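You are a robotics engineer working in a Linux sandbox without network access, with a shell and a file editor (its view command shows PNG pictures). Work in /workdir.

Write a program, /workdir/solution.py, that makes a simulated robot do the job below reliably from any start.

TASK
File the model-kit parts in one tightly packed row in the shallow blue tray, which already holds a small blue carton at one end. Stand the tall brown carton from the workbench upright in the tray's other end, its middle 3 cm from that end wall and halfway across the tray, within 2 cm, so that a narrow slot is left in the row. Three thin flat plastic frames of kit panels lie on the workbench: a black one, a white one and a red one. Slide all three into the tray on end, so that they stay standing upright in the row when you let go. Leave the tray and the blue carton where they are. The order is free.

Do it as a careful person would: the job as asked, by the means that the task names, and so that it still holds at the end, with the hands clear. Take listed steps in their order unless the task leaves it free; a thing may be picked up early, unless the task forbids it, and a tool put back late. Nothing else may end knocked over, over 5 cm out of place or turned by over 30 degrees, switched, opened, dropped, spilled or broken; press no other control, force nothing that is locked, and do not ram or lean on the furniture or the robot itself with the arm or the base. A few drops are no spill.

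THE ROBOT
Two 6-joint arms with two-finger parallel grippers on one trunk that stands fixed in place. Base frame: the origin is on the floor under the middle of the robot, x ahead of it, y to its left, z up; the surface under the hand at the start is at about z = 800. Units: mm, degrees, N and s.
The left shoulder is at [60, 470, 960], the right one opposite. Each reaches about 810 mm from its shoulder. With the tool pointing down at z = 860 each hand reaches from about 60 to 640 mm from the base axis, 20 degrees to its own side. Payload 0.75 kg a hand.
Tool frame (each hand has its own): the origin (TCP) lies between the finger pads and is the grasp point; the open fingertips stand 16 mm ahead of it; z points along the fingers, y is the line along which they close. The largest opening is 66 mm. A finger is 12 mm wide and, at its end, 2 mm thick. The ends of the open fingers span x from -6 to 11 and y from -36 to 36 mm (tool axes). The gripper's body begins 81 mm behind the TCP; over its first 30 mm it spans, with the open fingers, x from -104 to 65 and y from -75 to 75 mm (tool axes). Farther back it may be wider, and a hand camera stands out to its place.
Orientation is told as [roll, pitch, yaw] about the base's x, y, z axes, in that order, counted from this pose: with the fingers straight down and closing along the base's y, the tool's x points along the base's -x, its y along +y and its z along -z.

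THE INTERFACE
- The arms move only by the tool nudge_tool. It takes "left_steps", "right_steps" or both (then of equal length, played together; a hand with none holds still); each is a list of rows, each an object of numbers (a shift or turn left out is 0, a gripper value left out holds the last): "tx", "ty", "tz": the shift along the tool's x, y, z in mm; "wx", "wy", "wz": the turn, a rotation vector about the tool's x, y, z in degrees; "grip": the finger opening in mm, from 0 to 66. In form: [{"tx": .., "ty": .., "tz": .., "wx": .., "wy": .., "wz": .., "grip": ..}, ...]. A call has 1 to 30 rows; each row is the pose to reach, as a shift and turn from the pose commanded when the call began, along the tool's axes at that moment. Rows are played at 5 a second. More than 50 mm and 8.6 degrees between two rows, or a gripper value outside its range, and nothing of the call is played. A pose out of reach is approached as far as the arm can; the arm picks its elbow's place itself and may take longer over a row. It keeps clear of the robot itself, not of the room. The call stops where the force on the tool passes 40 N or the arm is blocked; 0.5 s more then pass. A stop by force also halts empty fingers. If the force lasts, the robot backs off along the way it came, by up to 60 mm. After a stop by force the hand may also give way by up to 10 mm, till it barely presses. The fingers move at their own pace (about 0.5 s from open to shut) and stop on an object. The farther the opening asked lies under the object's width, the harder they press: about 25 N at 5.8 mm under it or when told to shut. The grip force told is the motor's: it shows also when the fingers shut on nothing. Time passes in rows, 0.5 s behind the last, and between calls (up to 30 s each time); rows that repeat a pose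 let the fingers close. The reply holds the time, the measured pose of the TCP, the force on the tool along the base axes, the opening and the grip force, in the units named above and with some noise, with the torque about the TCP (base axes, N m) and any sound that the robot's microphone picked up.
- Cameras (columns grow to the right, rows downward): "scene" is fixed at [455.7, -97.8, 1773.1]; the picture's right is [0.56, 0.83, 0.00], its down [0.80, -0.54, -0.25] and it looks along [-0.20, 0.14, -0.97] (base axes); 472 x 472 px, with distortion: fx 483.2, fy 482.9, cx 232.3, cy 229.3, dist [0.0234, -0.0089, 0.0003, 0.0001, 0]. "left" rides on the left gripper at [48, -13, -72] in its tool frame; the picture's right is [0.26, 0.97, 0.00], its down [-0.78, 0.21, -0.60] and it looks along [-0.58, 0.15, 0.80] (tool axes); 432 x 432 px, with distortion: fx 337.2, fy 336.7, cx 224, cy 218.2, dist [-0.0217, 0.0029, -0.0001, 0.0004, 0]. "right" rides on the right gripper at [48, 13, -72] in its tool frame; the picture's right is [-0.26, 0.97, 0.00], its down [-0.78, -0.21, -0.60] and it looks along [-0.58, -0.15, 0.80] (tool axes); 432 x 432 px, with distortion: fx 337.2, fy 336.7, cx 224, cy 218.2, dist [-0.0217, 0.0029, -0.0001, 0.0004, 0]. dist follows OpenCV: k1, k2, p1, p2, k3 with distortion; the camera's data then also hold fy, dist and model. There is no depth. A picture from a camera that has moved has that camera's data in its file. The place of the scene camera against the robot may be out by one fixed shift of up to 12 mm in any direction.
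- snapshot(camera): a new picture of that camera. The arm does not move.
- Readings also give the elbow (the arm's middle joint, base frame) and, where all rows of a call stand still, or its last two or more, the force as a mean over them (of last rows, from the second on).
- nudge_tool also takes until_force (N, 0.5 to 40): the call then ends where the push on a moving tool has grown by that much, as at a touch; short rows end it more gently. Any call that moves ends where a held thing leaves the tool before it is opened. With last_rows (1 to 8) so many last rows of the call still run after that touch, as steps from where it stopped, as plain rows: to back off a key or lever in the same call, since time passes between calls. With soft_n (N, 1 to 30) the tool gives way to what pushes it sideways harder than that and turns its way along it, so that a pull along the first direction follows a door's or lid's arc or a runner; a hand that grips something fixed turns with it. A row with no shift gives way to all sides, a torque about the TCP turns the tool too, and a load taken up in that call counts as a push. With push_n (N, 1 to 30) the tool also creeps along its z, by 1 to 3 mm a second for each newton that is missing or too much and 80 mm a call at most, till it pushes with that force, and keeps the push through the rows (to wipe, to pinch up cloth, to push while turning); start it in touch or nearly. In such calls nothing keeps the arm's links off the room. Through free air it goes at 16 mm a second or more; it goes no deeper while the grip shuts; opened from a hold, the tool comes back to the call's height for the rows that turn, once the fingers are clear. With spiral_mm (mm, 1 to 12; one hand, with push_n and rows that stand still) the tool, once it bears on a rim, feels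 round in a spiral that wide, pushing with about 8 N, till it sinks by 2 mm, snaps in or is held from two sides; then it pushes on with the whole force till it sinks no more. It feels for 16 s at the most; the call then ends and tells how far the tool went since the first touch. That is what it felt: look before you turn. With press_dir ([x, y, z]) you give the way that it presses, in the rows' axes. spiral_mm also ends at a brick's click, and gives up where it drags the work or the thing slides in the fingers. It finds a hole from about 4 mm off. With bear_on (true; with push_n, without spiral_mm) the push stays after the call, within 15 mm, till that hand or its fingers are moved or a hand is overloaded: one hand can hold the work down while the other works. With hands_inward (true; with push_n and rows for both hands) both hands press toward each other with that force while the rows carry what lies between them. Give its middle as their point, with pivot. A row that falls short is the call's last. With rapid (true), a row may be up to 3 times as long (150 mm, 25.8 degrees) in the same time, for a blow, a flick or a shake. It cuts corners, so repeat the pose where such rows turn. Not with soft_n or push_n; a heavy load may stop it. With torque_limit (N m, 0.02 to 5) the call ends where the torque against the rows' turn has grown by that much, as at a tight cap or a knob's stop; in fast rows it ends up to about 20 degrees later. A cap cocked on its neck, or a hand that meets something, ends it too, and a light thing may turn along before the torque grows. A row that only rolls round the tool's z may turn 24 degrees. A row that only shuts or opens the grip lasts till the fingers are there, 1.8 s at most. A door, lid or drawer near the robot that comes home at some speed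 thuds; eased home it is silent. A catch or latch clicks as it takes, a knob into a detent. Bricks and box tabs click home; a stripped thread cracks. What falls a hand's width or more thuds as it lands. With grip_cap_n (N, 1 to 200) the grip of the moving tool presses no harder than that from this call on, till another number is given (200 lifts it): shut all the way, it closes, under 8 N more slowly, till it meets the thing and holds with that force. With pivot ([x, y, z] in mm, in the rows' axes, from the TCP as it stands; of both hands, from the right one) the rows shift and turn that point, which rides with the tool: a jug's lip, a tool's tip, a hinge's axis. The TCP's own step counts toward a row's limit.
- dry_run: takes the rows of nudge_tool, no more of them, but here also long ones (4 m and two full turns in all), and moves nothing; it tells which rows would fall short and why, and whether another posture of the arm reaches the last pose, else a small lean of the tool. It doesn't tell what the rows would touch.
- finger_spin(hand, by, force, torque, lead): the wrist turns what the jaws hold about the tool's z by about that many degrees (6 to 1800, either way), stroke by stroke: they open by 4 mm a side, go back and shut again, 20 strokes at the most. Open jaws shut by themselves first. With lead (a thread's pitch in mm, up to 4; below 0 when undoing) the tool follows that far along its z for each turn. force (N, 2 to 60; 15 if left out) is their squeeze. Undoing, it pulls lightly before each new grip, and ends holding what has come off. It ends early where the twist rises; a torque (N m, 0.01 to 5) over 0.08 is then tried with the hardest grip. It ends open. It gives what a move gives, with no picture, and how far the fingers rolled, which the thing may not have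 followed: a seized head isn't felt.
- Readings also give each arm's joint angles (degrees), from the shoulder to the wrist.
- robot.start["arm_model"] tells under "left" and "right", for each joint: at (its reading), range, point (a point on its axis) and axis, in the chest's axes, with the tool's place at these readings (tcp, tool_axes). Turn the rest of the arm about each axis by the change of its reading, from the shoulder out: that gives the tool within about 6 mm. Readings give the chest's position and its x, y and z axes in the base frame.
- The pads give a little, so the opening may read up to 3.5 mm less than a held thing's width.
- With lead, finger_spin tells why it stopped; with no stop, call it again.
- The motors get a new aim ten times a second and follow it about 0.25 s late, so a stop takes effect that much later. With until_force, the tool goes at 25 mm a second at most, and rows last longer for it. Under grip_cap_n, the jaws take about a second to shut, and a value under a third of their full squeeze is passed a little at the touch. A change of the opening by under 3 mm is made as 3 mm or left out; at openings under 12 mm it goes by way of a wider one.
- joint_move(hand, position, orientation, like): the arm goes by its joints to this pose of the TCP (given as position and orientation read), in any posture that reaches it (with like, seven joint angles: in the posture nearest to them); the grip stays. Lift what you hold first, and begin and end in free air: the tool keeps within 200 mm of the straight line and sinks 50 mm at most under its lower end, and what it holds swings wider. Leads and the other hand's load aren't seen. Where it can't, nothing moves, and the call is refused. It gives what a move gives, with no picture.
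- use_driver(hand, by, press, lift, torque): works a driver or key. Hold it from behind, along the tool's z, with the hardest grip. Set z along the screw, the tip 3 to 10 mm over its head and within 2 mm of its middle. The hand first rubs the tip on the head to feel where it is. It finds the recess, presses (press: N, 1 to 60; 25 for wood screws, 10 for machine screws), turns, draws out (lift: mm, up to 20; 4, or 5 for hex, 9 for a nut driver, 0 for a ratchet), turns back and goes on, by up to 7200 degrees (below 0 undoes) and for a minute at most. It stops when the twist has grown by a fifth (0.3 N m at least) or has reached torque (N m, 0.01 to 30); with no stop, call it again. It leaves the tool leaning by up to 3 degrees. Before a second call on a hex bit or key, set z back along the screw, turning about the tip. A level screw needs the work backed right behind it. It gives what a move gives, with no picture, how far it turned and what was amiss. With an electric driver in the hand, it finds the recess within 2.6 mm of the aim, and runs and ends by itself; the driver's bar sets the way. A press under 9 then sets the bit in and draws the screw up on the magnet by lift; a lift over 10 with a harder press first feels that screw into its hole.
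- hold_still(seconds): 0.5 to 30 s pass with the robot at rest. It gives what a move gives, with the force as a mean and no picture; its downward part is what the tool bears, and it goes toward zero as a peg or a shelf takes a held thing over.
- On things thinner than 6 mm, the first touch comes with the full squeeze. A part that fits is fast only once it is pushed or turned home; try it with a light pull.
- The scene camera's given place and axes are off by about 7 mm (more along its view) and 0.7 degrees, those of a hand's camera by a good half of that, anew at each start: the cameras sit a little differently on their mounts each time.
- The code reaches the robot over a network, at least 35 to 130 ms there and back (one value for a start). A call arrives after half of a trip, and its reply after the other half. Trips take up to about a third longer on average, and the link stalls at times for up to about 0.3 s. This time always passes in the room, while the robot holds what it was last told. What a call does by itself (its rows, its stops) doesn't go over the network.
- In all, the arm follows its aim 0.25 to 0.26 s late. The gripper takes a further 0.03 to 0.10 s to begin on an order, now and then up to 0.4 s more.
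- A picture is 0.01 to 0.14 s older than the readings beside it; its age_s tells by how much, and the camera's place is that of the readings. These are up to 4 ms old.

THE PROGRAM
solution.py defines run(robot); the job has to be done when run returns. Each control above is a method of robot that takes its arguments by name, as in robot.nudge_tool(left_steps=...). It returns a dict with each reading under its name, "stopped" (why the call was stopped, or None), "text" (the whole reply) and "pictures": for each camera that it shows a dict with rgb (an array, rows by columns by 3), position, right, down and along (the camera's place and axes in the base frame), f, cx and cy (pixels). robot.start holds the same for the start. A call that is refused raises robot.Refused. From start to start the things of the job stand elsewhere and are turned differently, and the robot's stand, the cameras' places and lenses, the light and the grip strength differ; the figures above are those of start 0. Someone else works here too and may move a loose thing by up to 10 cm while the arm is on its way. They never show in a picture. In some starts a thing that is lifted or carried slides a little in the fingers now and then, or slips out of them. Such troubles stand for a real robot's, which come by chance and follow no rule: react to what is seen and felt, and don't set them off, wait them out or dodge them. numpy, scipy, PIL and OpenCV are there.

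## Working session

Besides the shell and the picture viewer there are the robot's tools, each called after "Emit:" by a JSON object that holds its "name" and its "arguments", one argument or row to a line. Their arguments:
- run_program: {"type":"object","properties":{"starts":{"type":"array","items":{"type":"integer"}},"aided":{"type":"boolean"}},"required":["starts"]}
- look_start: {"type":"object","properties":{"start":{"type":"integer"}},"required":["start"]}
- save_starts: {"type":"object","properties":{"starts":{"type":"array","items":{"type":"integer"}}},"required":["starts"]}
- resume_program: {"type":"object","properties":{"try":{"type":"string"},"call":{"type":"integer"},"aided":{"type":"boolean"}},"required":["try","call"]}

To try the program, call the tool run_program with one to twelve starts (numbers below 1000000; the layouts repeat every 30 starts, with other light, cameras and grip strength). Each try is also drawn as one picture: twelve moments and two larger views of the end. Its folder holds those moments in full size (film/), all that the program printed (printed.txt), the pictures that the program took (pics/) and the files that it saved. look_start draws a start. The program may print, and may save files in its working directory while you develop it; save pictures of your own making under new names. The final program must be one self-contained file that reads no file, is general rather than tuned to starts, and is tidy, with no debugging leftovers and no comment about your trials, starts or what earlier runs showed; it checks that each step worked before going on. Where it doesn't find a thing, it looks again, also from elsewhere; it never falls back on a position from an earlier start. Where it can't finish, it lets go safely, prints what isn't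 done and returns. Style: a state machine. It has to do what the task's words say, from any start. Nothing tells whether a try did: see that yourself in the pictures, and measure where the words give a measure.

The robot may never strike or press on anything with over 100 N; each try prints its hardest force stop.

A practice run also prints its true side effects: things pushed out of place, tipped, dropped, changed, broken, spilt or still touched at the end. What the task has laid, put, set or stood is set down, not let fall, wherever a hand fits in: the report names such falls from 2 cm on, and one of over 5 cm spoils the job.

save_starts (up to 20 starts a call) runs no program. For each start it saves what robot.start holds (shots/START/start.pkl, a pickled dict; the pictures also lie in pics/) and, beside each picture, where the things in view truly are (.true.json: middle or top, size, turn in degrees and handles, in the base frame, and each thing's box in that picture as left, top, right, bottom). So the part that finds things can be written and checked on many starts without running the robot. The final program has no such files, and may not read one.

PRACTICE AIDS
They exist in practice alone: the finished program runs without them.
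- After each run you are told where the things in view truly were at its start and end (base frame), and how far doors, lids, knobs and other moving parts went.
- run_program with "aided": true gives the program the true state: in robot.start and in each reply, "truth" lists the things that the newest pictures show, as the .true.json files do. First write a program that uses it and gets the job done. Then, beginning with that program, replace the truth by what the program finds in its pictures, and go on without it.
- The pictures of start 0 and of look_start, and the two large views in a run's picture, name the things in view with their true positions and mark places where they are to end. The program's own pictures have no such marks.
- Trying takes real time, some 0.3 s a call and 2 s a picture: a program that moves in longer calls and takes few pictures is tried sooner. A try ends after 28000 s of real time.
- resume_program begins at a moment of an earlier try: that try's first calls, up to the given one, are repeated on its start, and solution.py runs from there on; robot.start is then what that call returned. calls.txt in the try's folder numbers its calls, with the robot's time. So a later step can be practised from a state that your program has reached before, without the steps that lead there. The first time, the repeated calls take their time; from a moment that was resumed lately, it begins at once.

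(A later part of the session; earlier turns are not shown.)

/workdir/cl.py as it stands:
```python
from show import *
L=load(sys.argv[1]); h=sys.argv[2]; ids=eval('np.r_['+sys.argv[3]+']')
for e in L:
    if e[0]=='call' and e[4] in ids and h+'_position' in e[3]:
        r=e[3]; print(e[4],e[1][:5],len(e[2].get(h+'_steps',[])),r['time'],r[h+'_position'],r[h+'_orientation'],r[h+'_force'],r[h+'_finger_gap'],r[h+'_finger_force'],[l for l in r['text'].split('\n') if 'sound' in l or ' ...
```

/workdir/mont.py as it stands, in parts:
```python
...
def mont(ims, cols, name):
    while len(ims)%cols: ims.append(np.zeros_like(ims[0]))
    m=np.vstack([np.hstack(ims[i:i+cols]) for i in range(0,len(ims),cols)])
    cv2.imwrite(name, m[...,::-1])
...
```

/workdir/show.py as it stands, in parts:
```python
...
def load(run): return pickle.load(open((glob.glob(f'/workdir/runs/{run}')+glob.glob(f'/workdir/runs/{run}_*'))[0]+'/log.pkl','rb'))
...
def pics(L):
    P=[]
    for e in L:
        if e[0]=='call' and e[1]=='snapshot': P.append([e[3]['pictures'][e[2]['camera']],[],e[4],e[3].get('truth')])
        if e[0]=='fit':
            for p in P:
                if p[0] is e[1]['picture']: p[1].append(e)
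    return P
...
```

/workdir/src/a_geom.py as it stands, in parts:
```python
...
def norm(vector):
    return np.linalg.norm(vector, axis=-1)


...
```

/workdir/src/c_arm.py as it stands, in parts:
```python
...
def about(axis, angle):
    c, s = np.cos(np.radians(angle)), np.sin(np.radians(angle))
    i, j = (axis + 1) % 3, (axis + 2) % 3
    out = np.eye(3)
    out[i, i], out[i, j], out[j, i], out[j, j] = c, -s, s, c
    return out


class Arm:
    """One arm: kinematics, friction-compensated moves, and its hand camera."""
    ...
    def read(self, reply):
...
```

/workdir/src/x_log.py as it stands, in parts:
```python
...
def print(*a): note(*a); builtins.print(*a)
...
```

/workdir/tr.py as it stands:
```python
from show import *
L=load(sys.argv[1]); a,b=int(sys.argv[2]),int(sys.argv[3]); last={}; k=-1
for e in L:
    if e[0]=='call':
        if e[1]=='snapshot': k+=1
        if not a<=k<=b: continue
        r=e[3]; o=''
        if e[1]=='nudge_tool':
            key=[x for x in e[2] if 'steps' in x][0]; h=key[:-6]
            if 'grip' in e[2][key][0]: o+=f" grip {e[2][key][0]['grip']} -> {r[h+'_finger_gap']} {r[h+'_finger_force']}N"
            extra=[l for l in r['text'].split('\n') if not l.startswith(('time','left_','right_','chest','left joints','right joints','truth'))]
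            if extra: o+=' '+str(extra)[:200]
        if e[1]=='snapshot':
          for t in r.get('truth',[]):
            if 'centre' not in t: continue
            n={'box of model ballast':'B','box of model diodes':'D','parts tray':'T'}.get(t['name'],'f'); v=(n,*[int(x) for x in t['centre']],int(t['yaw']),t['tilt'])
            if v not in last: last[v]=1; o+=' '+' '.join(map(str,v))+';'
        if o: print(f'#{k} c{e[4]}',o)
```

```bash
cd /workdir && python cl.py 019_start42 right 293:306 | grep nudge | cut -c1-120; python - <<'E'
from show import *
L=load('019_start42'); P=pics(L)
ims=[cv2.resize(P[k][0]['rgb'][20:340,60:380],None,fx=1.9,fy=1.9,interpolation=cv2.INTER_CUBIC) for k in (60,61)]
L=load('019_start46'); P=pics(L)
ims+=[cv2.resize(P[k][0]['rgb'][20:340,60:380],None,fx=1.9,fy=1.9,interpolation=cv2.INTER_CUBIC) for k in (66,)]
mont(ims,3,'m1.png')
E
python show.py 019_start46 t61:67 | cut -c1-240; python tr.py 019_start46 62 67 | cut -c1-200; python cl.py 019_start46 right 317:327 | grep nudge | cut -c1-120
```

```text
293 nudge 2 395.4 [461.7, -66.8, 958.0] [-10.7, 61.5, -104.0] [0.0, -0.1, 4.9] 54.3 8.4 []
294 nudge 1 396.1 [462.3, -67.3, 957.5] [-10.4, 61.6, -103.7] [3.2, 3.7, 5.2] 54.3 8.8 []
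297 nudge 2 398.3 [462.8, -67.0, 956.4] [-10.3, 61.9, -103.6] [-3.4, -2.0, 7.0] 54.3 8.7 []
298 nudge 2 399.3 [463.5, -67.1, 956.4] [-10.1, 62.0, -103.6] [5.0, 2.1, 8.3] 54.3 8.5 []
299 nudge 2 400.2 [463.5, -67.0, 955.8] [-9.7, 62.2, -103.2] [3.9, 2.6, 8.6] 54.3 8.7 []
300 nudge 2 401.2 [463.2, -67.8, 953.1] [-9.7, 62.4, -103.1] [2.8, 1.3, 8.5] 54.6 9.2 []
301 nudge 2 402.9 [461.6, -69.3, 941.7] [-10.2, 61.7, -103.8] [1.1, 0.9, 0.6] 30.7 0.1 []
302 nudge 2 404.1 [461.8, -69.0, 942.2] [-10.4, 61.9, -104.0] [-1.4, 1.0, 1.0] 58.8 0.0 []
303 nudge 3 405.2 [464.0, -76.9, 954.4] [-8.9, 62.7, -102.7] [15.3, 10.7, -4.4] 58.8 0.0 []
304 nudge 2 406.4 [463.6, -77.4, 954.6] [-8.6, 62.5, -102.3] [16.6, 8.5, -5.5] 65.8 0.0 []
305 nudge 7 408.4 [461.4, -99.0, 991.7] [-8.3, 62.6, -102.2] [16.4, 9.7, -2.9] 65.8 0.0 []
#61 c300 <red 0.91 1.00> | [-0.2 3.3 -0.2] | touch [0.3 0.4 0.4 0.2 0.1 -0.4] 0.46
#62 c304 <red 0.86 1.00> | hold [0.2 0.3 -0.3 -0.1 -0.4 0.4] | OFFER_FRAME
#63 c308 <red 0.87 1.00> | hold [0.1 0. -3.2 0.1 4. 0.2] <blue 0.89 0.96> | [1.3 0.4 -0.6] | foot [-1.8 -8.6 116.7 4.5 0.1 0.4]
#64 c311 <red 0.83 0.97> | hold [0.1 0.1 -3.2 0.1 3.9 0.2] <blue 0.95 0.97> | [1.6 0.2 -0.9] | foot [3.2 -11.9 89.2 0.4 -0.5 -0.1] | AIM_FRAME
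#65 c320 <red 0.89 0.99> | hold [-0.1 0.1 -1.6 0. 1.9 0.2] <blue 0.70 0.95> | [1.7 1.1 -0.8] | edge 0.55 -0.22 8.05 | foot [0.6 5.1 85.8 -0.7 -0.3 -0. ] | SLIDE_FRAME
#66 c327 <red 0.43 0.71> | hold [-0.6 0.5 -2.9 0. 1.5 0.6] | SLIDE_FRAME: the red frame sits badly in the fingers | RECOVER | LAY_DOWN | down [1.3 0.8 0.9 -0.1 -0.2 0.2] [-1.2 -4.9 -2.9] | SURVEY
#62 c304  B 453 -13 849 -1 0; f 453 -40 849 -1 90; f 455 -43 849 179 90; f 324 162 829 -30 0; T 452 -50 812 -91 0; D 451 -80 839 -91 0;
#63 c308  f 453 -62 961 180 94;
#64 c311  f 458 -62 934 179 90;
#65 c320  f 455 -43 849 179 89; f 455 -45 931 179 89;
#66 c327  f 453 -41 849 -1 92; f 455 -47 849 179 96; f 455 -56 919 179 71; D 452 -81 839 -91 0;
#66 c337  grip 66.0 -> 66.1 0.0N
#67 c342  f 323 165 801 -30 0;
317 nudge 2 443.2 [452.7, -60.2, 965.6] [3.1, 55.1, -88.1] [1.2, 0.4, 8.3] 54.3 9.3 []
318 nudge 2 444.2 [452.4, -59.2, 965.3] [3.4, 55.6, -88.0] [2.6, 2.9, 9.5] 54.3 8.9 []
321 nudge 2 447.2 [452.5, -58.8, 965.2] [3.3, 56.0, -88.2] [1.3, 1.0, 6.6] 54.3 8.8 []
322 nudge 2 448.2 [452.4, -58.6, 964.9] [3.4, 56.1, -88.1] [-0.2, 1.4, 6.8] 54.3 9.4 []
323 nudge 2 449.2 [452.3, -58.1, 964.8] [3.4, 56.5, -88.0] [2.3, 1.3, 8.9] 54.3 9.5 []
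324 nudge 2 450.1 [451.9, -58.7, 959.4] [3.4, 56.4, -88.1] [1.5, 0.1, 6.1] 54.3 10.5 []
325 nudge 2 451.1 [452.1, -59.6, 951.1] [3.0, 55.8, -88.3] [1.7, 0.5, 6.3] 54.3 9.2 []
```

View /workdir/m1.png

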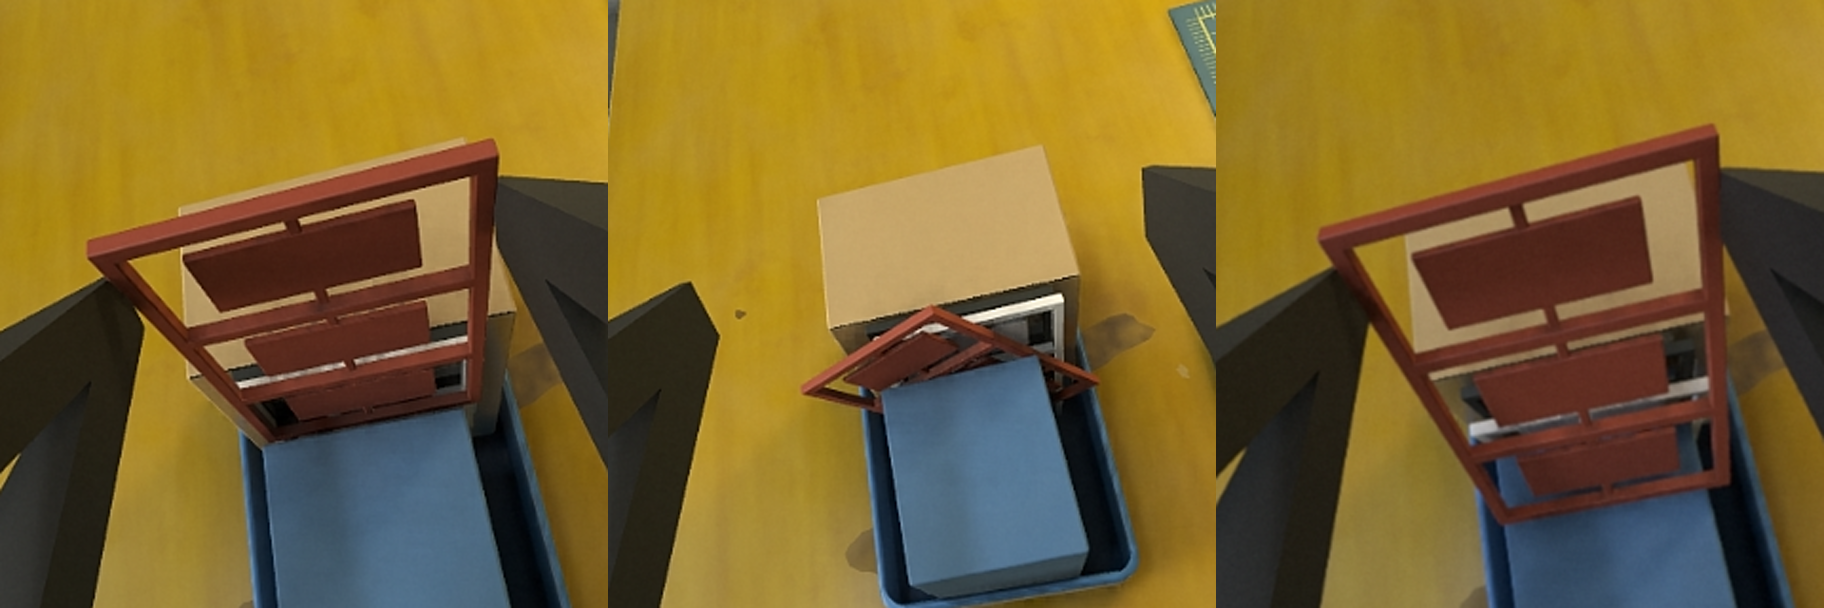

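```bash
cd /workdir && cat > t_stall.py <<'E'
from show import *
import re
class R: pass
for d in sorted(sum([glob.glob(f'/workdir/runs/{r}_start*') for r in sys.argv[1:]],[])):
    L=pickle.load(open(d+'/log.pkl','rb')); st=None; o=''; foot=None; out=[]
    for e in L:
        if e[0]=='state':
            st=e
            if e[1]=='OFFER_FRAME': o=f"n{len(e[3]['row'])}"; foot=None; fs=[]
            if e[1] in('RELEASE_FRAME','RECOVER') and o: out.append(o); o=''
        if not st or st[1] not in('AIM_FRAME','SLIDE_FRAME'): continue
        if e[0]=='call' and e[1]=='nudge_tool': fs.append(e[3]['right_force'][2])
        if e[0]=='note' and e[1].startswith('foot'):
            v=[float(x) for x in re.findall(r'-?\d+\.\d*',e[1])]
            o+=(' !%.0f'%max(fs) if fs and max(fs)>7.4 else '')+' %.1f@%.0f'%(v[1],v[2]); fs=[]
    print(d[-7:],' | '.join(x for x in out if x[1]!='1' and len(x)>3))
E
python t_stall.py 017 018 019
```

```text
start17 n2 4.9@80 5.0@71 3.6@64 4.0@44 4.3@25 4.5@9 | n3 3.9@79 4.1@72 4.5@66 2.8@47 3.0@27 3.3@9
start18 n2 6.7@79 6.8@71 2.4@65 2.1@44 2.7@25 2.9@9 | n3 2.9@78 4.1@70 3.1@65 2.1@46 2.3@27 3.3@10
start19 n2 6.8@78 6.8@70 5.0@66 5.7@84 5.8@89 5.2@105 5.2@96 5.8@96 4.4@94 6.2@98 4.2@94 3.8@94 | n2 6.8@79 6.8@72 3.4@64 3.8@45 3.8@25 3.4@7 | n3 4.5@80 4.7@70 3.0@66 3.3@45 1.8@24 4.0@8
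start20 n2 3.9@79 5.5@69 4.5@66 2.8@46 3.2@26 3.9@10 | n3 4.6@79 !8 4.8@72 2.8@66 2.7@47 0.3@28 5.2@6
start21 n2 5.3@80 5.8@71 4.3@66 3.6@45 4.1@26 3.7@8 | n3 3.8@77 3.9@71 3.8@66 2.5@47 2.7@27 3.2@9
start22 n2 5.8@78 6.4@69 5.9@67 3.2@46 4.5@28 -1.4@8 5.9@76 6.4@70 3.3@65 5.0@45 3.6@26 2.5@8 | n3 4.6@79 1.2@77 4.1@79 3.2@78 3.7@70 2.2@65 2.4@46 3.5@25 2.2@8
start23 n2 3.9@79 4.4@70 3.9@62 2.9@43 3.0@24 3.6@9 | n3 4.0@79 4.5@70 4.1@67 2.4@48 2.4@28 2.7@9
start24 
start25 n2 6.5@79 6.9@72 4.3@65 4.3@46 3.9@24 3.5@9 | n3 4.4@78 4.7@70 4.4@67 3.5@48 3.1@29 3.3@8
_start0 n2 7.5@80 3.3@79 3.4@71 4.9@66 5.1@46 2.7@26 3.7@11 | n3 4.3@78 4.1@71 3.6@66 2.3@47 3.0@27 2.8@10
_start1 n2 5.7@79 5.9@72 3.6@66 2.7@47 4.4@27 2.9@8 | n3 4.0@79 3.9@71 3.8@67 2.7@48 3.1@27 3.0@9
start24 n2 6.0@79 7.1@70 4.7@65 4.2@45 3.7@25 4.3@8 | n3 4.4@78 2.9@78 2.8@68 2.8@48 2.7@28 3.6@10
start25 n2 5.6@78 6.1@71 4.7@65 3.4@46 3.4@27 4.5@8 | n3 4.6@79 5.2@71 3.8@66 3.4@47 2.7@26 4.8@9
start26 n2 4.7@78 3.4@70 2.5@67 3.9@46 4.8@26 5.5@10 | n3 4.6@78 4.7@70 2.5@66 3.5@46 1.6@26 2.8@8
start27 n2 5.5@79 6.2@70 4.9@66 3.2@46 4.1@26 4.0@9 | n3 5.0@79 4.7@71 3.8@66 2.5@46 3.9@26 3.0@10
start28 n2 5.9@79 6.4@71 4.3@65 4.8@45 4.0@24 3.6@8 | n3 2.8@79 3.6@70 3.6@66 2.4@46 2.8@26 2.3@11
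start29 n2 5.0@78 6.2@71 3.3@65 4.7@45 4.0@26 3.3@9 | n3 3.0@79 3.0@70 3.3@67 2.7@47 3.5@27 3.2@9
_start3 n2 6.2@78 6.1@72 3.4@66 4.2@47 3.6@27 3.3@8 | n3 2.9@79 3.4@70 3.3@68 !9 3.0@49 3.2@30 !8 0.8@10
_start4 n2 6.3@79 6.2@72 5.2@67 3.4@47 2.8@27 4.8@8 | n3 3.7@79 4.4@70 3.3@66 2.9@45 3.3@26 3.4@10
start40 n2 4.7@79 5.2@71 3.7@67 4.0@48 3.2@28 4.1@10 | n3 4.6@80 4.5@70 1.7@65 1.2@44 4.3@24 4.0@8
start41 n2 5.5@78 5.5@71 5.0@67 3.7@47 3.5@27 5.5@9 | n3 3.4@80 3.7@71 2.3@65 2.5@45 2.5@24 3.2@9
start42 n2 4.7@78 5.5@71 4.6@67 2.8@47 4.3@28 4.6@10 | n3 4.0@79 5.2@70 4.9@66
start43 n2 4.4@78 4.6@72 3.4@66 4.5@46 3.7@26 3.5@8 | n3 4.3@79 4.2@71 3.3@66 3.4@45 2.3@25 2.2@9
start44 n2 6.2@77 6.4@70 3.8@64 4.2@45 3.9@24 3.7@9 | n3 4.5@80 4.1@71 3.6@66 3.1@46 3.2@26 4.4@8
start45 n2 5.7@80 5.5@70 4.7@65 3.3@46 2.4@26 5.3@8 | n3 4.4@80 4.0@71 2.1@65 3.4@46 !9 4.2@40 2.7@20 2.2@9
start46 n2 5.4@79 6.0@71 4.8@66 3.7@46 3.7@27 2.6@9 | n3 !10 5.1@86 | n3 4.5@80 5.1@71 2.4@65 2.7@44 2.6@25 3.0@10
start47 n2 5.9@79 !8 6.2@71 4.7@67 4.9@48 1.4@26 4.7@10
start48 n2 5.8@79 6.5@70 4.0@65 3.2@45 3.3@24 4.7@9 | n3 3.8@80 4.2@70 3.6@66 3.0@46 3.1@27 -0.6@7 5.0@79 5.3@72 2.9@66 3.1@46 2.8@27 2.3@10
start49 n2 5.0@78 5.0@71 3.9@65 4.6@45 3.8@23 4.1@10 | n3 4.2@80 3.9@69 3.9@66 2.9@44 3.2@24 3.4@9
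start50 n2 4.4@80 5.8@70 4.5@67 3.5@48 4.0@29 3.4@10 | n3 4.8@78 4.6@71 3.5@67 2.4@47 2.2@26 3.7@9
start51 n2 6.8@77 4.2@79 4.1@72 4.4@66 2.6@46 3.5@26 3.5@9 | n3 4.3@78 4.6@71 4.4@67 2.9@47 2.2@27 3.0@10
```

```bash
cd /workdir && cat > t_tau.py <<'E'
from show import *
import re
class R: pass
def push(a,r):
    axis=about(2,a.sign*a.joints[0])[:,1]; lever=a.reading[:3,3]-a.shoulder
    return -axis@(np.cross(lever,a.force)+1000*np.array(r[a.hand+'_torque']))/norm(lever[:2])
for d in sorted(sum([glob.glob(f'/workdir/runs/{r}') for r in sys.argv[1:]],[])):
    L=pickle.load(open(d+'/log.pkl','rb')); st=None; r=R(); r.start=L[0][3]; a=Arm(r,'right'); z0=0; o=''; n=0
    for e in L:
        if e[0]=='state':
            st=e
            if e[1]=='OFFER_FRAME': n=len(e[3]['row'])
        if e[0]=='call' and 'right_position' in e[3]:
            a.read(e[3]); dz=z0-a.reading[2,3]; z0=a.reading[2,3]
            if st and st[1] in('AIM_FRAME','SLIDE_FRAME') and n==3: o+=' %.1f/%.0f'%(push(a,e[3]),dz) if e[1]=='nudge_tool' else ' [%.1f]'%push(a,e[3])
    print(d[-7:],o)
E
python t_tau.py '019_start4[0-6]' 018_start3 017_start20 017_start25
```

```text
start20  0.4/3 1.1/2 5.0/1 5.5/3 [5.1] 7.0/2 5.3/3 6.5/3 [5.2] 6.3/3 5.4/1 6.0/1 [4.6] 3.9/2 6.1/4 5.5/3 4.1/4 5.5/3 5.5/4 [5.0] 5.9/2 6.4/3 6.8/3 5.3/4 5.8/3 6.0/5 [5.9] 5.0/2 5.9/3 4.6/4 4.5/4 5.0/3 3.6/6 [3.8] -5.7/-2 5.4/0 5.1/4
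start25  1.4/4 -2.9/0 3.0/3 [3.3] 5.4/2 6.2/2 5.2/4 [5.5] 5.5/3 5.3/0 [5.5] 5.9/1 5.8/4 5.6/3 5.1/3 5.1/4 5.3/4 [5.7] 5.3/2 5.7/3 5.9/3 5.9/4 5.1/4 5.6/4 [5.2] 6.1/1 5.7/4 5.6/2 4.9/3 6.0/4 4.5/3 [3.8] -3.6/0 3.7/1 5.2/2 5.9/0
_start3  1.7/2 0.5/0 1.6/-0 1.3/-1 3.6/2 1.1/1 4.4/4 5.9/2 [6.1] 4.8/1 5.2/3 4.4/3 5.1/2 [5.4] 4.7/2 4.9/0 4.3/2 [4.9] 5.2/2 5.9/1 8.1/1 8.4/3 4.2/9 5.7/3 5.0/2 [5.6] 5.7/2 5.2/2 6.1/4 4.8/3 7.0/1 5.3/6 5.6/2 [6.0] 6.5/2 7.7/0 5.7/7 5.8/3 5.7/4 4.1/5 [3.5] 5.4/0 5.6/2 7.2/1 8.1/0 10.1/1
start40  -0.0/4 0.2/-0 3.0/3 [3.7] 4.1/3 5.1/3 4.5/1 4.4/2 [5.2] 5.4/1 4.9/4 [5.3] 4.7/2 5.3/2 5.7/2 5.6/4 5.4/6 3.9/4 [4.7] 3.9/3 4.3/1 4.3/3 5.3/3 5.6/4 4.8/4 5.8/1 [4.5] 4.6/1 4.2/4 4.9/2 4.9/3 4.7/3 5.1/2 [5.4] 5.3/2 5.7/0 5.9/1 6.3/0 8.5/0
start41  1.4/4 0.2/-2 -4.1/0 -3.6/0 5.9/2 4.5/2 [5.2] 5.4/2 5.8/4 5.6/3 [4.9] 3.5/2 5.4/1 3.5/2 [3.5] 4.8/2 5.1/3 5.6/3 4.9/4 4.5/2 5.4/3 5.5/2 [5.2] 5.0/1 4.1/5 4.6/2 5.5/4 5.2/4 5.6/4 [4.9] 5.2/1 5.7/2 5.0/3 4.3/5 5.2/4 [4.7] 5.4/3 5.5/2
start42  0.7/-2 3.5/3 4.6/2 4.9/2 [5.6] 3.3/3 5.5/2 4.9/2 4.9/2 [6.1] 4.6/3 4.9/0 [6.3] 6.8/1 7.9/0 8.3/1 8.3/3 0.6/11
start43  0.9/4 4.8/1 3.7/2 [4.2] 4.2/2 5.1/2 6.0/4 [5.6] 5.7/1 5.6/3 [6.0] 4.9/3 4.9/2 5.4/3 4.9/2 5.9/4 5.9/4 5.0/2 [5.1] 5.6/2 5.4/2 6.2/3 5.8/4 6.3/4 6.3/4 [6.0] 5.2/1 5.6/3 5.2/4 5.0/4 4.6/4 [5.6] 4.7/4 5.1/0
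start44  1.1/4 1.0/-2 3.0/4 [4.2] 5.7/2 4.2/2 3.0/5 [3.1] 5.1/1 4.6/5 [4.6] 4.9/2 4.0/4 4.6/3 3.2/4 3.0/4 4.4/0 6.0/2 [5.1] 4.6/1 3.8/3 5.1/5 5.0/3 4.0/5 4.3/3 [4.3] 4.8/2 4.7/2 4.6/4 6.0/3 5.1/4 4.1/2 [4.1] 3.7/1 4.3/1 5.3/0 5.2/0
start45  1.5/3 0.4/0 5.6/2 5.3/2 [5.4] 5.6/2 4.8/3 5.1/4 [6.1] 5.4/3 3.3/2 [3.6] 4.2/1 5.6/2 4.9/2 5.3/4 5.3/4 6.3/4 5.3/1 [4.3] 6.3/1 5.6/2 4.5/4 7.6/2 8.8/0 -6.5/-3 [-6.5] -5.2/2 5.3/0 3.8/4 4.0/3 6.2/1 5.7/4 5.2/4 [4.6] 5.0/3 5.8/3 4.9/4 [5.0] 5.7/2 5.1/2
start46  0.0/3 3.6/1 5.0/0 5.0/0 6.1/0 7.8/0 9.0/0 [10.0] 6.6/0 6.6/0 8.4/0 5.7/5 5.9/8 [4.9] 0.7/1 4.9/3 4.7/3 [5.0] 5.2/2 4.7/2 5.3/4 [5.6] 5.5/2 3.9/3 [3.6] 5.0/2 4.5/2 5.7/4 5.3/3 4.8/4 5.7/4 4.5/2 [5.2] 4.5/2 4.8/2 5.3/3 4.3/5 5.6/3 5.7/3 5.2/2 [5.8] 4.8/2 5.4/2 4.0/4 4.7/5 5.2/2 [4.7] 4.7/4 5.5/1 6.1/1
```

```bash
cd /workdir && wc -l src/*.py && cat src/a_geom.py src/c_arm.py
```

```text
   78 src/a_geom.py
  392 src/b_vision.py
   34 src/base0.py
  255 src/c_arm.py
  163 src/d_plan.py
  495 src/e_job.py
   28 src/exp1.py
   26 src/exp2.py
   87 src/exp3.py
   14 src/exp4.py
   11 src/exp5.py
   18 src/exp6.py
   60 src/x_log.py
 1661 total
from collections import Counter
from contextlib import suppress
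from dataclasses import dataclass, replace
from enum import Enum
from itertools import product

import cv2
import numpy as np
from scipy.ndimage import map_coordinates
from scipy.optimize import least_squares
from scipy.spatial.transform import Rotation

State = Enum("State", "SURVEY SEARCH INSPECT PLAN APPROACH GRASP LAY_DOWN STAND_CARTON RELEASE_CARTON "
                      "OFFER_FRAME AIM_FRAME SLIDE_FRAME RELEASE_FRAME RECOVER FINISH")

# ---------------------------------------------------------------- geometry (mm, degrees)

HANDS = ("left", "right")
FINGERS_DOWN = np.diag([-1.0, 1.0, -1.0])


def rot(vector):
    return Rotation.from_rotvec(np.asarray(vector, float), degrees=True).as_matrix()


def rotvec(matrix):
    return Rotation.from_matrix(matrix[:3, :3]).as_rotvec(degrees=True)


def pose(rotation, position=(0, 0, 0)):
    out = np.eye(4)
    out[:3, :3] = rotation[:3, :3]
    out[:3, 3] = position
    return out


def shift(x=0.0, y=0.0, z=0.0):
    return pose(np.eye(3), (x, y, z))


def turn(x=0.0, y=0.0, z=0.0):
    return pose(rot((x, y, z)))


def inv(T):
    return pose(T[:3, :3].T, -T[:3, :3].T @ T[:3, 3])


def apply(T, points):
    return np.asarray(points, float) @ T[:3, :3].T + T[:3, 3]


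def norm(vector):
    return np.linalg.norm(vector, axis=-1)


def yaw_of(T):
    return np.degrees(np.arctan2(T[1, 0], T[0, 0]))


def wrap(angle, period=360.0):
    return (angle + period / 2) % period - period / 2


def apart(A, B):
    """Distance and angle between two poses."""
    return norm(A[:3, 3] - B[:3, 3]), norm(rotvec(inv(A) @ B))


def difference(A, B):
    """The shift and the turn, along the base axes, that lead from one pose to another."""
    return np.r_[B[:3, 3] - A[:3, 3], rotvec(B @ inv(A))]


def blend(A, B, share):
    return pose(A[:3, :3] @ rot(rotvec(inv(A) @ B) * share), A[:3, 3] + (B[:3, 3] - A[:3, 3]) * share)


# ---------------------------------------------------------------- arms

OPEN = 66.0
ROWS_PER_CALL = 18
TIP_CORNERS = np.array([(6.72, 0, 16), (-2.97, 0, 16)])
FLANGE_TO_TOOL = rot((0, -90, 0)) @ FINGERS_DOWN
# Spread of an arm's errors: six joint offsets, the turn of its camera, and the shift of the surveyed bench.
ERROR_SPREAD = np.array([2, 1.5, 2, 4, 3, 3, 0.4, 0.4, 0.4, 7, 7, 1])


class Trouble(Exception):
    """A step did not work."""


def tilted(tilt):
    """Fingers down and closing along y, then leaned so that they point towards +x."""
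    return turn(y=-tilt) @ pose(FINGERS_DOWN)


def about(axis, angle):
    c, s = np.cos(np.radians(angle)), np.sin(np.radians(angle))
    i, j = (axis + 1) % 3, (axis + 2) % 3
    out = np.eye(3)
    out[i, i], out[i, j], out[j, i], out[j, j] = c, -s, s, c
    return out


class Arm:
    """One arm: kinematics, friction-compensated moves, and its hand camera."""

    def __init__(self, robot, hand):
        self.robot, self.hand = robot, hand
        model = robot.start["arm_model"][hand]
        points = np.array(model["point"])
        self.sign = round(model["axis"][0][2])
        self.shoulder = points[1] + robot.start["chest position"]
        self.upper, self.fore = norm(points[3] - points[1]), norm(points[5] - points[3])
        self.hand_length = norm(model["tcp"] - points[5])
        upper = (points[3] - points[1]) @ about(2, self.sign * model["at"][0])
        self.crook = np.degrees(np.arctan2(upper[0], upper[2])) - model["at"][1]
        self.limits = np.delete(model["range"], 2, 0)
        self.rest = np.array([self.sign * np.sign(self.shoulder[1]) * 20, -18, 100, 0, 90, 0])
        self.lean, self.offset = np.eye(3), np.zeros(3)
        self.slack, self.errors = np.zeros(6), np.zeros(len(ERROR_SPREAD))
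        self.read(robot.start)
        self.sightings = [(self.joints, self.reading, (6, 6, 4, 3, 3, 3))]
        self.mount, self.mount_quality = fit_camera_mount(robot.start["pictures"][hand], self.reading, self.gap)

    def read(self, reply):
        self.gap = reply[self.hand + "_finger_gap"]
        self.force = np.array(reply[self.hand + "_force"])
        angles = Rotation.from_euler("xyz", reply[self.hand + "_orientation"], degrees=True)
        self.reading = pose(angles.as_matrix() @ FINGERS_DOWN, reply[self.hand + "_position"])
        told = np.delete(reply[self.hand + "_joint angles"], 2)
        finer = self.joints_for(self.reading, told[4])
        self.joints = finer if finer is not None and np.abs(finer - told).max() < 2 else told

    @property
    def tool(self):
        return self.tool_at(self.joints)

    def tool_at(self, q):
        """The tool's true pose: as the known errors make it, corrected by what the hand camera last showed."""
        T = self.expected(q, self.errors)
        return pose(self.lean @ T[:3, :3], T[:3, 3] + self.offset)

    def expected(self, q, errors):
        return shift(*errors[9:]) @ self.pose_at(q + errors[:6]) @ turn(*errors[6:9])

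    def correct(self, tool=None):
        """Take the tool to be at this pose; with none, drop the correction."""
        T = self.expected(self.joints, self.errors)
        miss = difference(T, T if tool is None else tool)
        self.lean, self.offset = rot(miss[3:]), miss[:3]

    def calibrate(self, spread):
        """Fit the arm's errors to the corrected pose and to all those before it."""
        tool = self.tool
        self.sightings.append((self.joints, tool, spread))

        def misses(errors):
            return np.hstack([errors / ERROR_SPREAD,
                              *(difference(self.expected(q, errors), T) / spread for q, T, spread in self.sightings)])
        self.errors = least_squares(misses, self.errors, loss="soft_l1", f_scale=1.5, max_nfev=12).x
        self.correct(tool)

    def shift_sightings(self, by):
        self.sightings[1:] = [(q, shift(*by) @ T, spread) for q, T, spread in self.sightings[1:]]
        self.errors[9:] += by

    def pose_at(self, q):
        waist = about(2, self.sign * q[0])
        upper, fore = waist @ about(1, q[1] + self.crook - 90), waist @ about(1, q[1] + q[2] - 90)
        flange = fore @ about(0, self.sign * q[3]) @ about(1, q[4]) @ about(0, self.sign * q[5])
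        reach = upper[:, 0] * self.upper + fore[:, 0] * self.fore + flange[:, 0] * self.hand_length
        return pose(flange @ FLANGE_TO_TOOL, self.shoulder + reach)

    def joints_for(self, T, wrist=1):
        """Elbow-up joint angles for a pose, the wrist bent to the given side; None if out of reach."""
        x, y, z = T[:3, 3] - T[:3, 2] * self.hand_length - self.shoulder
        cosine = (x * x + y * y + z * z - self.upper ** 2 - self.fore ** 2) / (2 * self.upper * self.fore)
        if abs(cosine) > 1:
            return None
        bend = np.arccos(cosine)
        rise = np.arctan2(z, np.hypot(x, y)) + np.arctan2(self.fore * np.sin(bend), self.upper + self.fore * cosine)
        heading, rise, bend = np.degrees([np.arctan2(y, x), rise, bend])
        rest = (about(2, heading) @ about(1, bend - rise)).T @ T[:3, :3] @ FLANGE_TO_TOOL.T
        side = 1 if wrist >= 0 else -1
        roll, pitch, spin = np.degrees([np.arctan2(side * rest[1, 0], -side * rest[2, 0]),
                                        side * np.arccos(np.clip(rest[0, 0], -1, 1)),
                                        np.arctan2(side * rest[0, 1], side * rest[0, 2])])
        q = np.array([self.sign * heading, 90 - self.crook - rise, bend + self.crook,
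                      self.sign * roll, pitch, self.sign * spin])
        return q if np.all((q > self.limits[:, 0]) & (q < self.limits[:, 1])) else None

    def solve(self, T):
        q = self.joints_for(pose(self.lean.T @ T[:3, :3] @ rot(-self.errors[6:9]),
                                 T[:3, 3] - self.offset - self.errors[9:]))
        if q is None:
            raise Trouble(f"the {self.hand} arm cannot reach {np.round(T[:3, 3])}")
        return q - self.errors[:6]

    def ease(self, T):
        """How easily the arm takes a pose: 0 is only just, 1 is with room to spare."""
        q = self.joints_for(T)
        if q is None:
            return -1.0
        spare = (self.upper + self.fore) * (1 - np.cos(np.radians(q[2] - self.crook) / 2))
        return min(1.0, (spare - 15) / 30, (64 - q[1]) / 8, (150 - q[2]) / 10, (150 - abs(q[3])) / 20,
                   (q[4] - 14) / 15, (118 - q[4]) / 8, (160 - abs(q[5])) / 15)

    def friction_band(self, q):
        """How far each joint's aim has to lie below and above its angle before the joint moves."""
        lever = (self.upper * np.sin(np.radians(q[1] + self.crook)) + self.fore * np.sin(np.radians(q[1] + q[2])))
        return (np.array([-0.13, -0.0053 * max(lever, 150), -0.75, -0.2, -0.23, -0.12]),
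                np.array([0.13, -0.2, 0.05, 0.22, 0.22, 0.18]))

    def send(self, aims):
        """Command a list of joint aims; the first is the present command."""
        poses = [self.pose_at(aims[0])]
        for aim in map(self.pose_at, aims[1:]):
            parts = int(np.divide(apart(poses[-1], aim), (48, 8.4)).max()) + 1
            poses += [blend(poses[-1], aim, (part + 1) / parts) for part in range(parts)]
        rows = [dict(zip(("tx", "ty", "tz", "wx", "wy", "wz"), map(float, (*change[:3, 3], *rotvec(change)))))
                for change in inv(poses[0]) @ poses[1:]]
        reply = self.robot.nudge_tool(**{self.hand + "_steps": rows})
        self.read(reply)
        if reply["stopped"] or "out of reach" in reply["text"]:
            self.slack = np.clip(0, *self.friction_band(self.joints))
            raise Trouble((reply["stopped"] or f"the {self.hand} arm fell short").split(";")[0])
        self.slack = aims[-1] - self.joints

    def aims_for(self, path):
        """The aims that lead each joint along a path by its friction, and how far it has run one way at each."""
        aims, runs = [self.joints + self.slack], [np.zeros(6)]
        for before, q in zip([self.joints, *path], path):
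            run = np.where(runs[-1] * (q - before) >= 0, runs[-1], 0) + q - before
            lead, wanted = aims[-1] - before, np.choose(run > 0, self.friction_band(q))
            aims.append(q + np.where(np.abs(run) < 0.08, lead, wanted))
            runs.append(run)
        return aims, runs

    def ran_freely(self, run):
        """Joints that have run freely are at the edges of their friction bands."""
        edge = np.choose(run > 0, self.friction_band(self.joints))
        self.slack += (edge - self.slack) * np.interp(np.abs(run), (0.08, 0.3, 3), (0, 0.5, 1))

    def relax(self, upward=0.5):
        """Take the push off the joints; with `upward` near 1, shoulder and elbow are on the point of rising."""
        low, high = self.friction_band(self.joints)
        self.send([self.joints + self.slack, self.joints + high + (low - high) * (0.5, upward, upward, 0.5, 0.5, 0.5)])

    def in_rows(self, path, mm, degrees):
        """Thin a dense joint path to rows of at most that length, eased in and out."""
        path = [self.joints, *path]
        poses = [self.pose_at(q) for q in path]
        steps = np.array([apart(a, b) for a, b in zip(poses, poses[1:])]) / (mm, degrees)
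        swings = np.abs(np.diff(path, axis=0)).max(1) / (1.6 * degrees)
        clock = np.r_[0, np.cumsum(np.maximum(steps.max(1), swings) + 1e-6)]
        share = np.linspace(0, 1, int(1.3 * clock[-1]) + 2)[1:]
        ticks = clock[-1] * (share - 0.3 * np.sin(2 * np.pi * share) / (2 * np.pi))
        return np.array([np.interp(ticks, clock, column) for column in np.transpose(path)]).T

    def follow(self, path, mm=30.0, degrees=6.0):
        top, goal = self.tool[2, 3], self.tool_at(path[-1])[2, 3]
        aims, runs = self.aims_for(self.in_rows(path, mm, degrees))
        for first in range(0, len(aims) - 1, ROWS_PER_CALL):
            self.send(aims[first:first + ROWS_PER_CALL + 1])
        run, beyond = runs[-1], self.joints - path[-1]
        held_up = goal < min(top, self.tool[2, 3] - 3) and np.abs(run).max() < 10
        if not held_up:
            self.ran_freely(run + beyond * (run * beyond > 0))

    def straight(self, *poses):
        path = [self.solve(blend(a, b, share)) for a, b in zip((self.tool, *poses), poses)
                for share in np.linspace(0, 1, 21)[1:]]
        if np.abs(np.diff([self.joints, *path], axis=0)).max() > 60:
            raise Trouble(f"the {self.hand} wrist would flip over")
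        return path

    def line(self, *poses, mm=8.0):
        """Move the tool straight through the poses, without stopping."""
        self.follow(self.straight(*poses), mm)

    def settle(self, T, part=np.eye(4), within=(0.8, 0.8, 2.0)):
        """Bring a part that rides on the tool to a pose, and trim until the reading agrees along that pose's axes."""
        for _ in range(4):
            self.line(T @ inv(part))
            miss = inv(T) @ self.tool @ part
            if np.all(np.abs(miss[:3, 3]) < within) and norm(rotvec(miss)) < 0.7:
                break

    def lower(self, T):
        """Lower the tool to a pose in steps too short to press hard. False if something holds it up."""
        top = self.tool[2, 3]
        path = self.in_rows(self.straight(T, shift(z=-9) @ T), 2, 2)
        path[:, 1] = np.maximum.accumulate(np.maximum(path[:, 1], self.joints[1]))     # the shoulder never turns back
        aims, runs = self.aims_for(path)
        done, usual_lag = 0, 4.0
        while self.tool[2, 3] > T[2, 3] + 1:
            rows = 1 if self.tool[2, 3] < T[2, 3] + 3 else 2
            self.send(aims[done:done + rows + 1])
            done = min(done + rows, len(path))
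            lag = (self.tool - self.tool_at(path[done - 1]))[2, 3]
            if lag > usual_lag + 4:
                return False
            if self.tool[2, 3] < top - 2:
                usual_lag = min(usual_lag, max(lag, 0) + 0.5)
        self.ran_freely(runs[done])
        return True

    def sink(self, depth):
        return self.lower(shift(z=-depth) @ self.tool)

    def touch_down(self, most):
        if self.sink(most):
            raise Trouble(f"the {self.hand} hand felt nothing under it")
        self.relax()

    def grip(self, opening, newtons=200):
        rows = [{"grip": float(opening)}] * 2
        self.read(self.robot.nudge_tool(**{self.hand + "_steps": rows}, grip_cap_n=newtons))

    def look(self):
        self.read(self.robot.hold_still(seconds=0.5))
        picture = self.robot.snapshot(camera=self.hand)["pictures"][self.hand]
        if self.mount_quality < 0.9 and self.gap > OPEN - 1:
            mount, quality = fit_camera_mount(picture, self.reading, self.gap)
            if quality > self.mount_quality:
                self.mount, self.mount_quality = mount, quality
        view = View(picture, self.tool @ self.mount)
        view.mask_fingers(self.tool, self.gap)
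        return view
```

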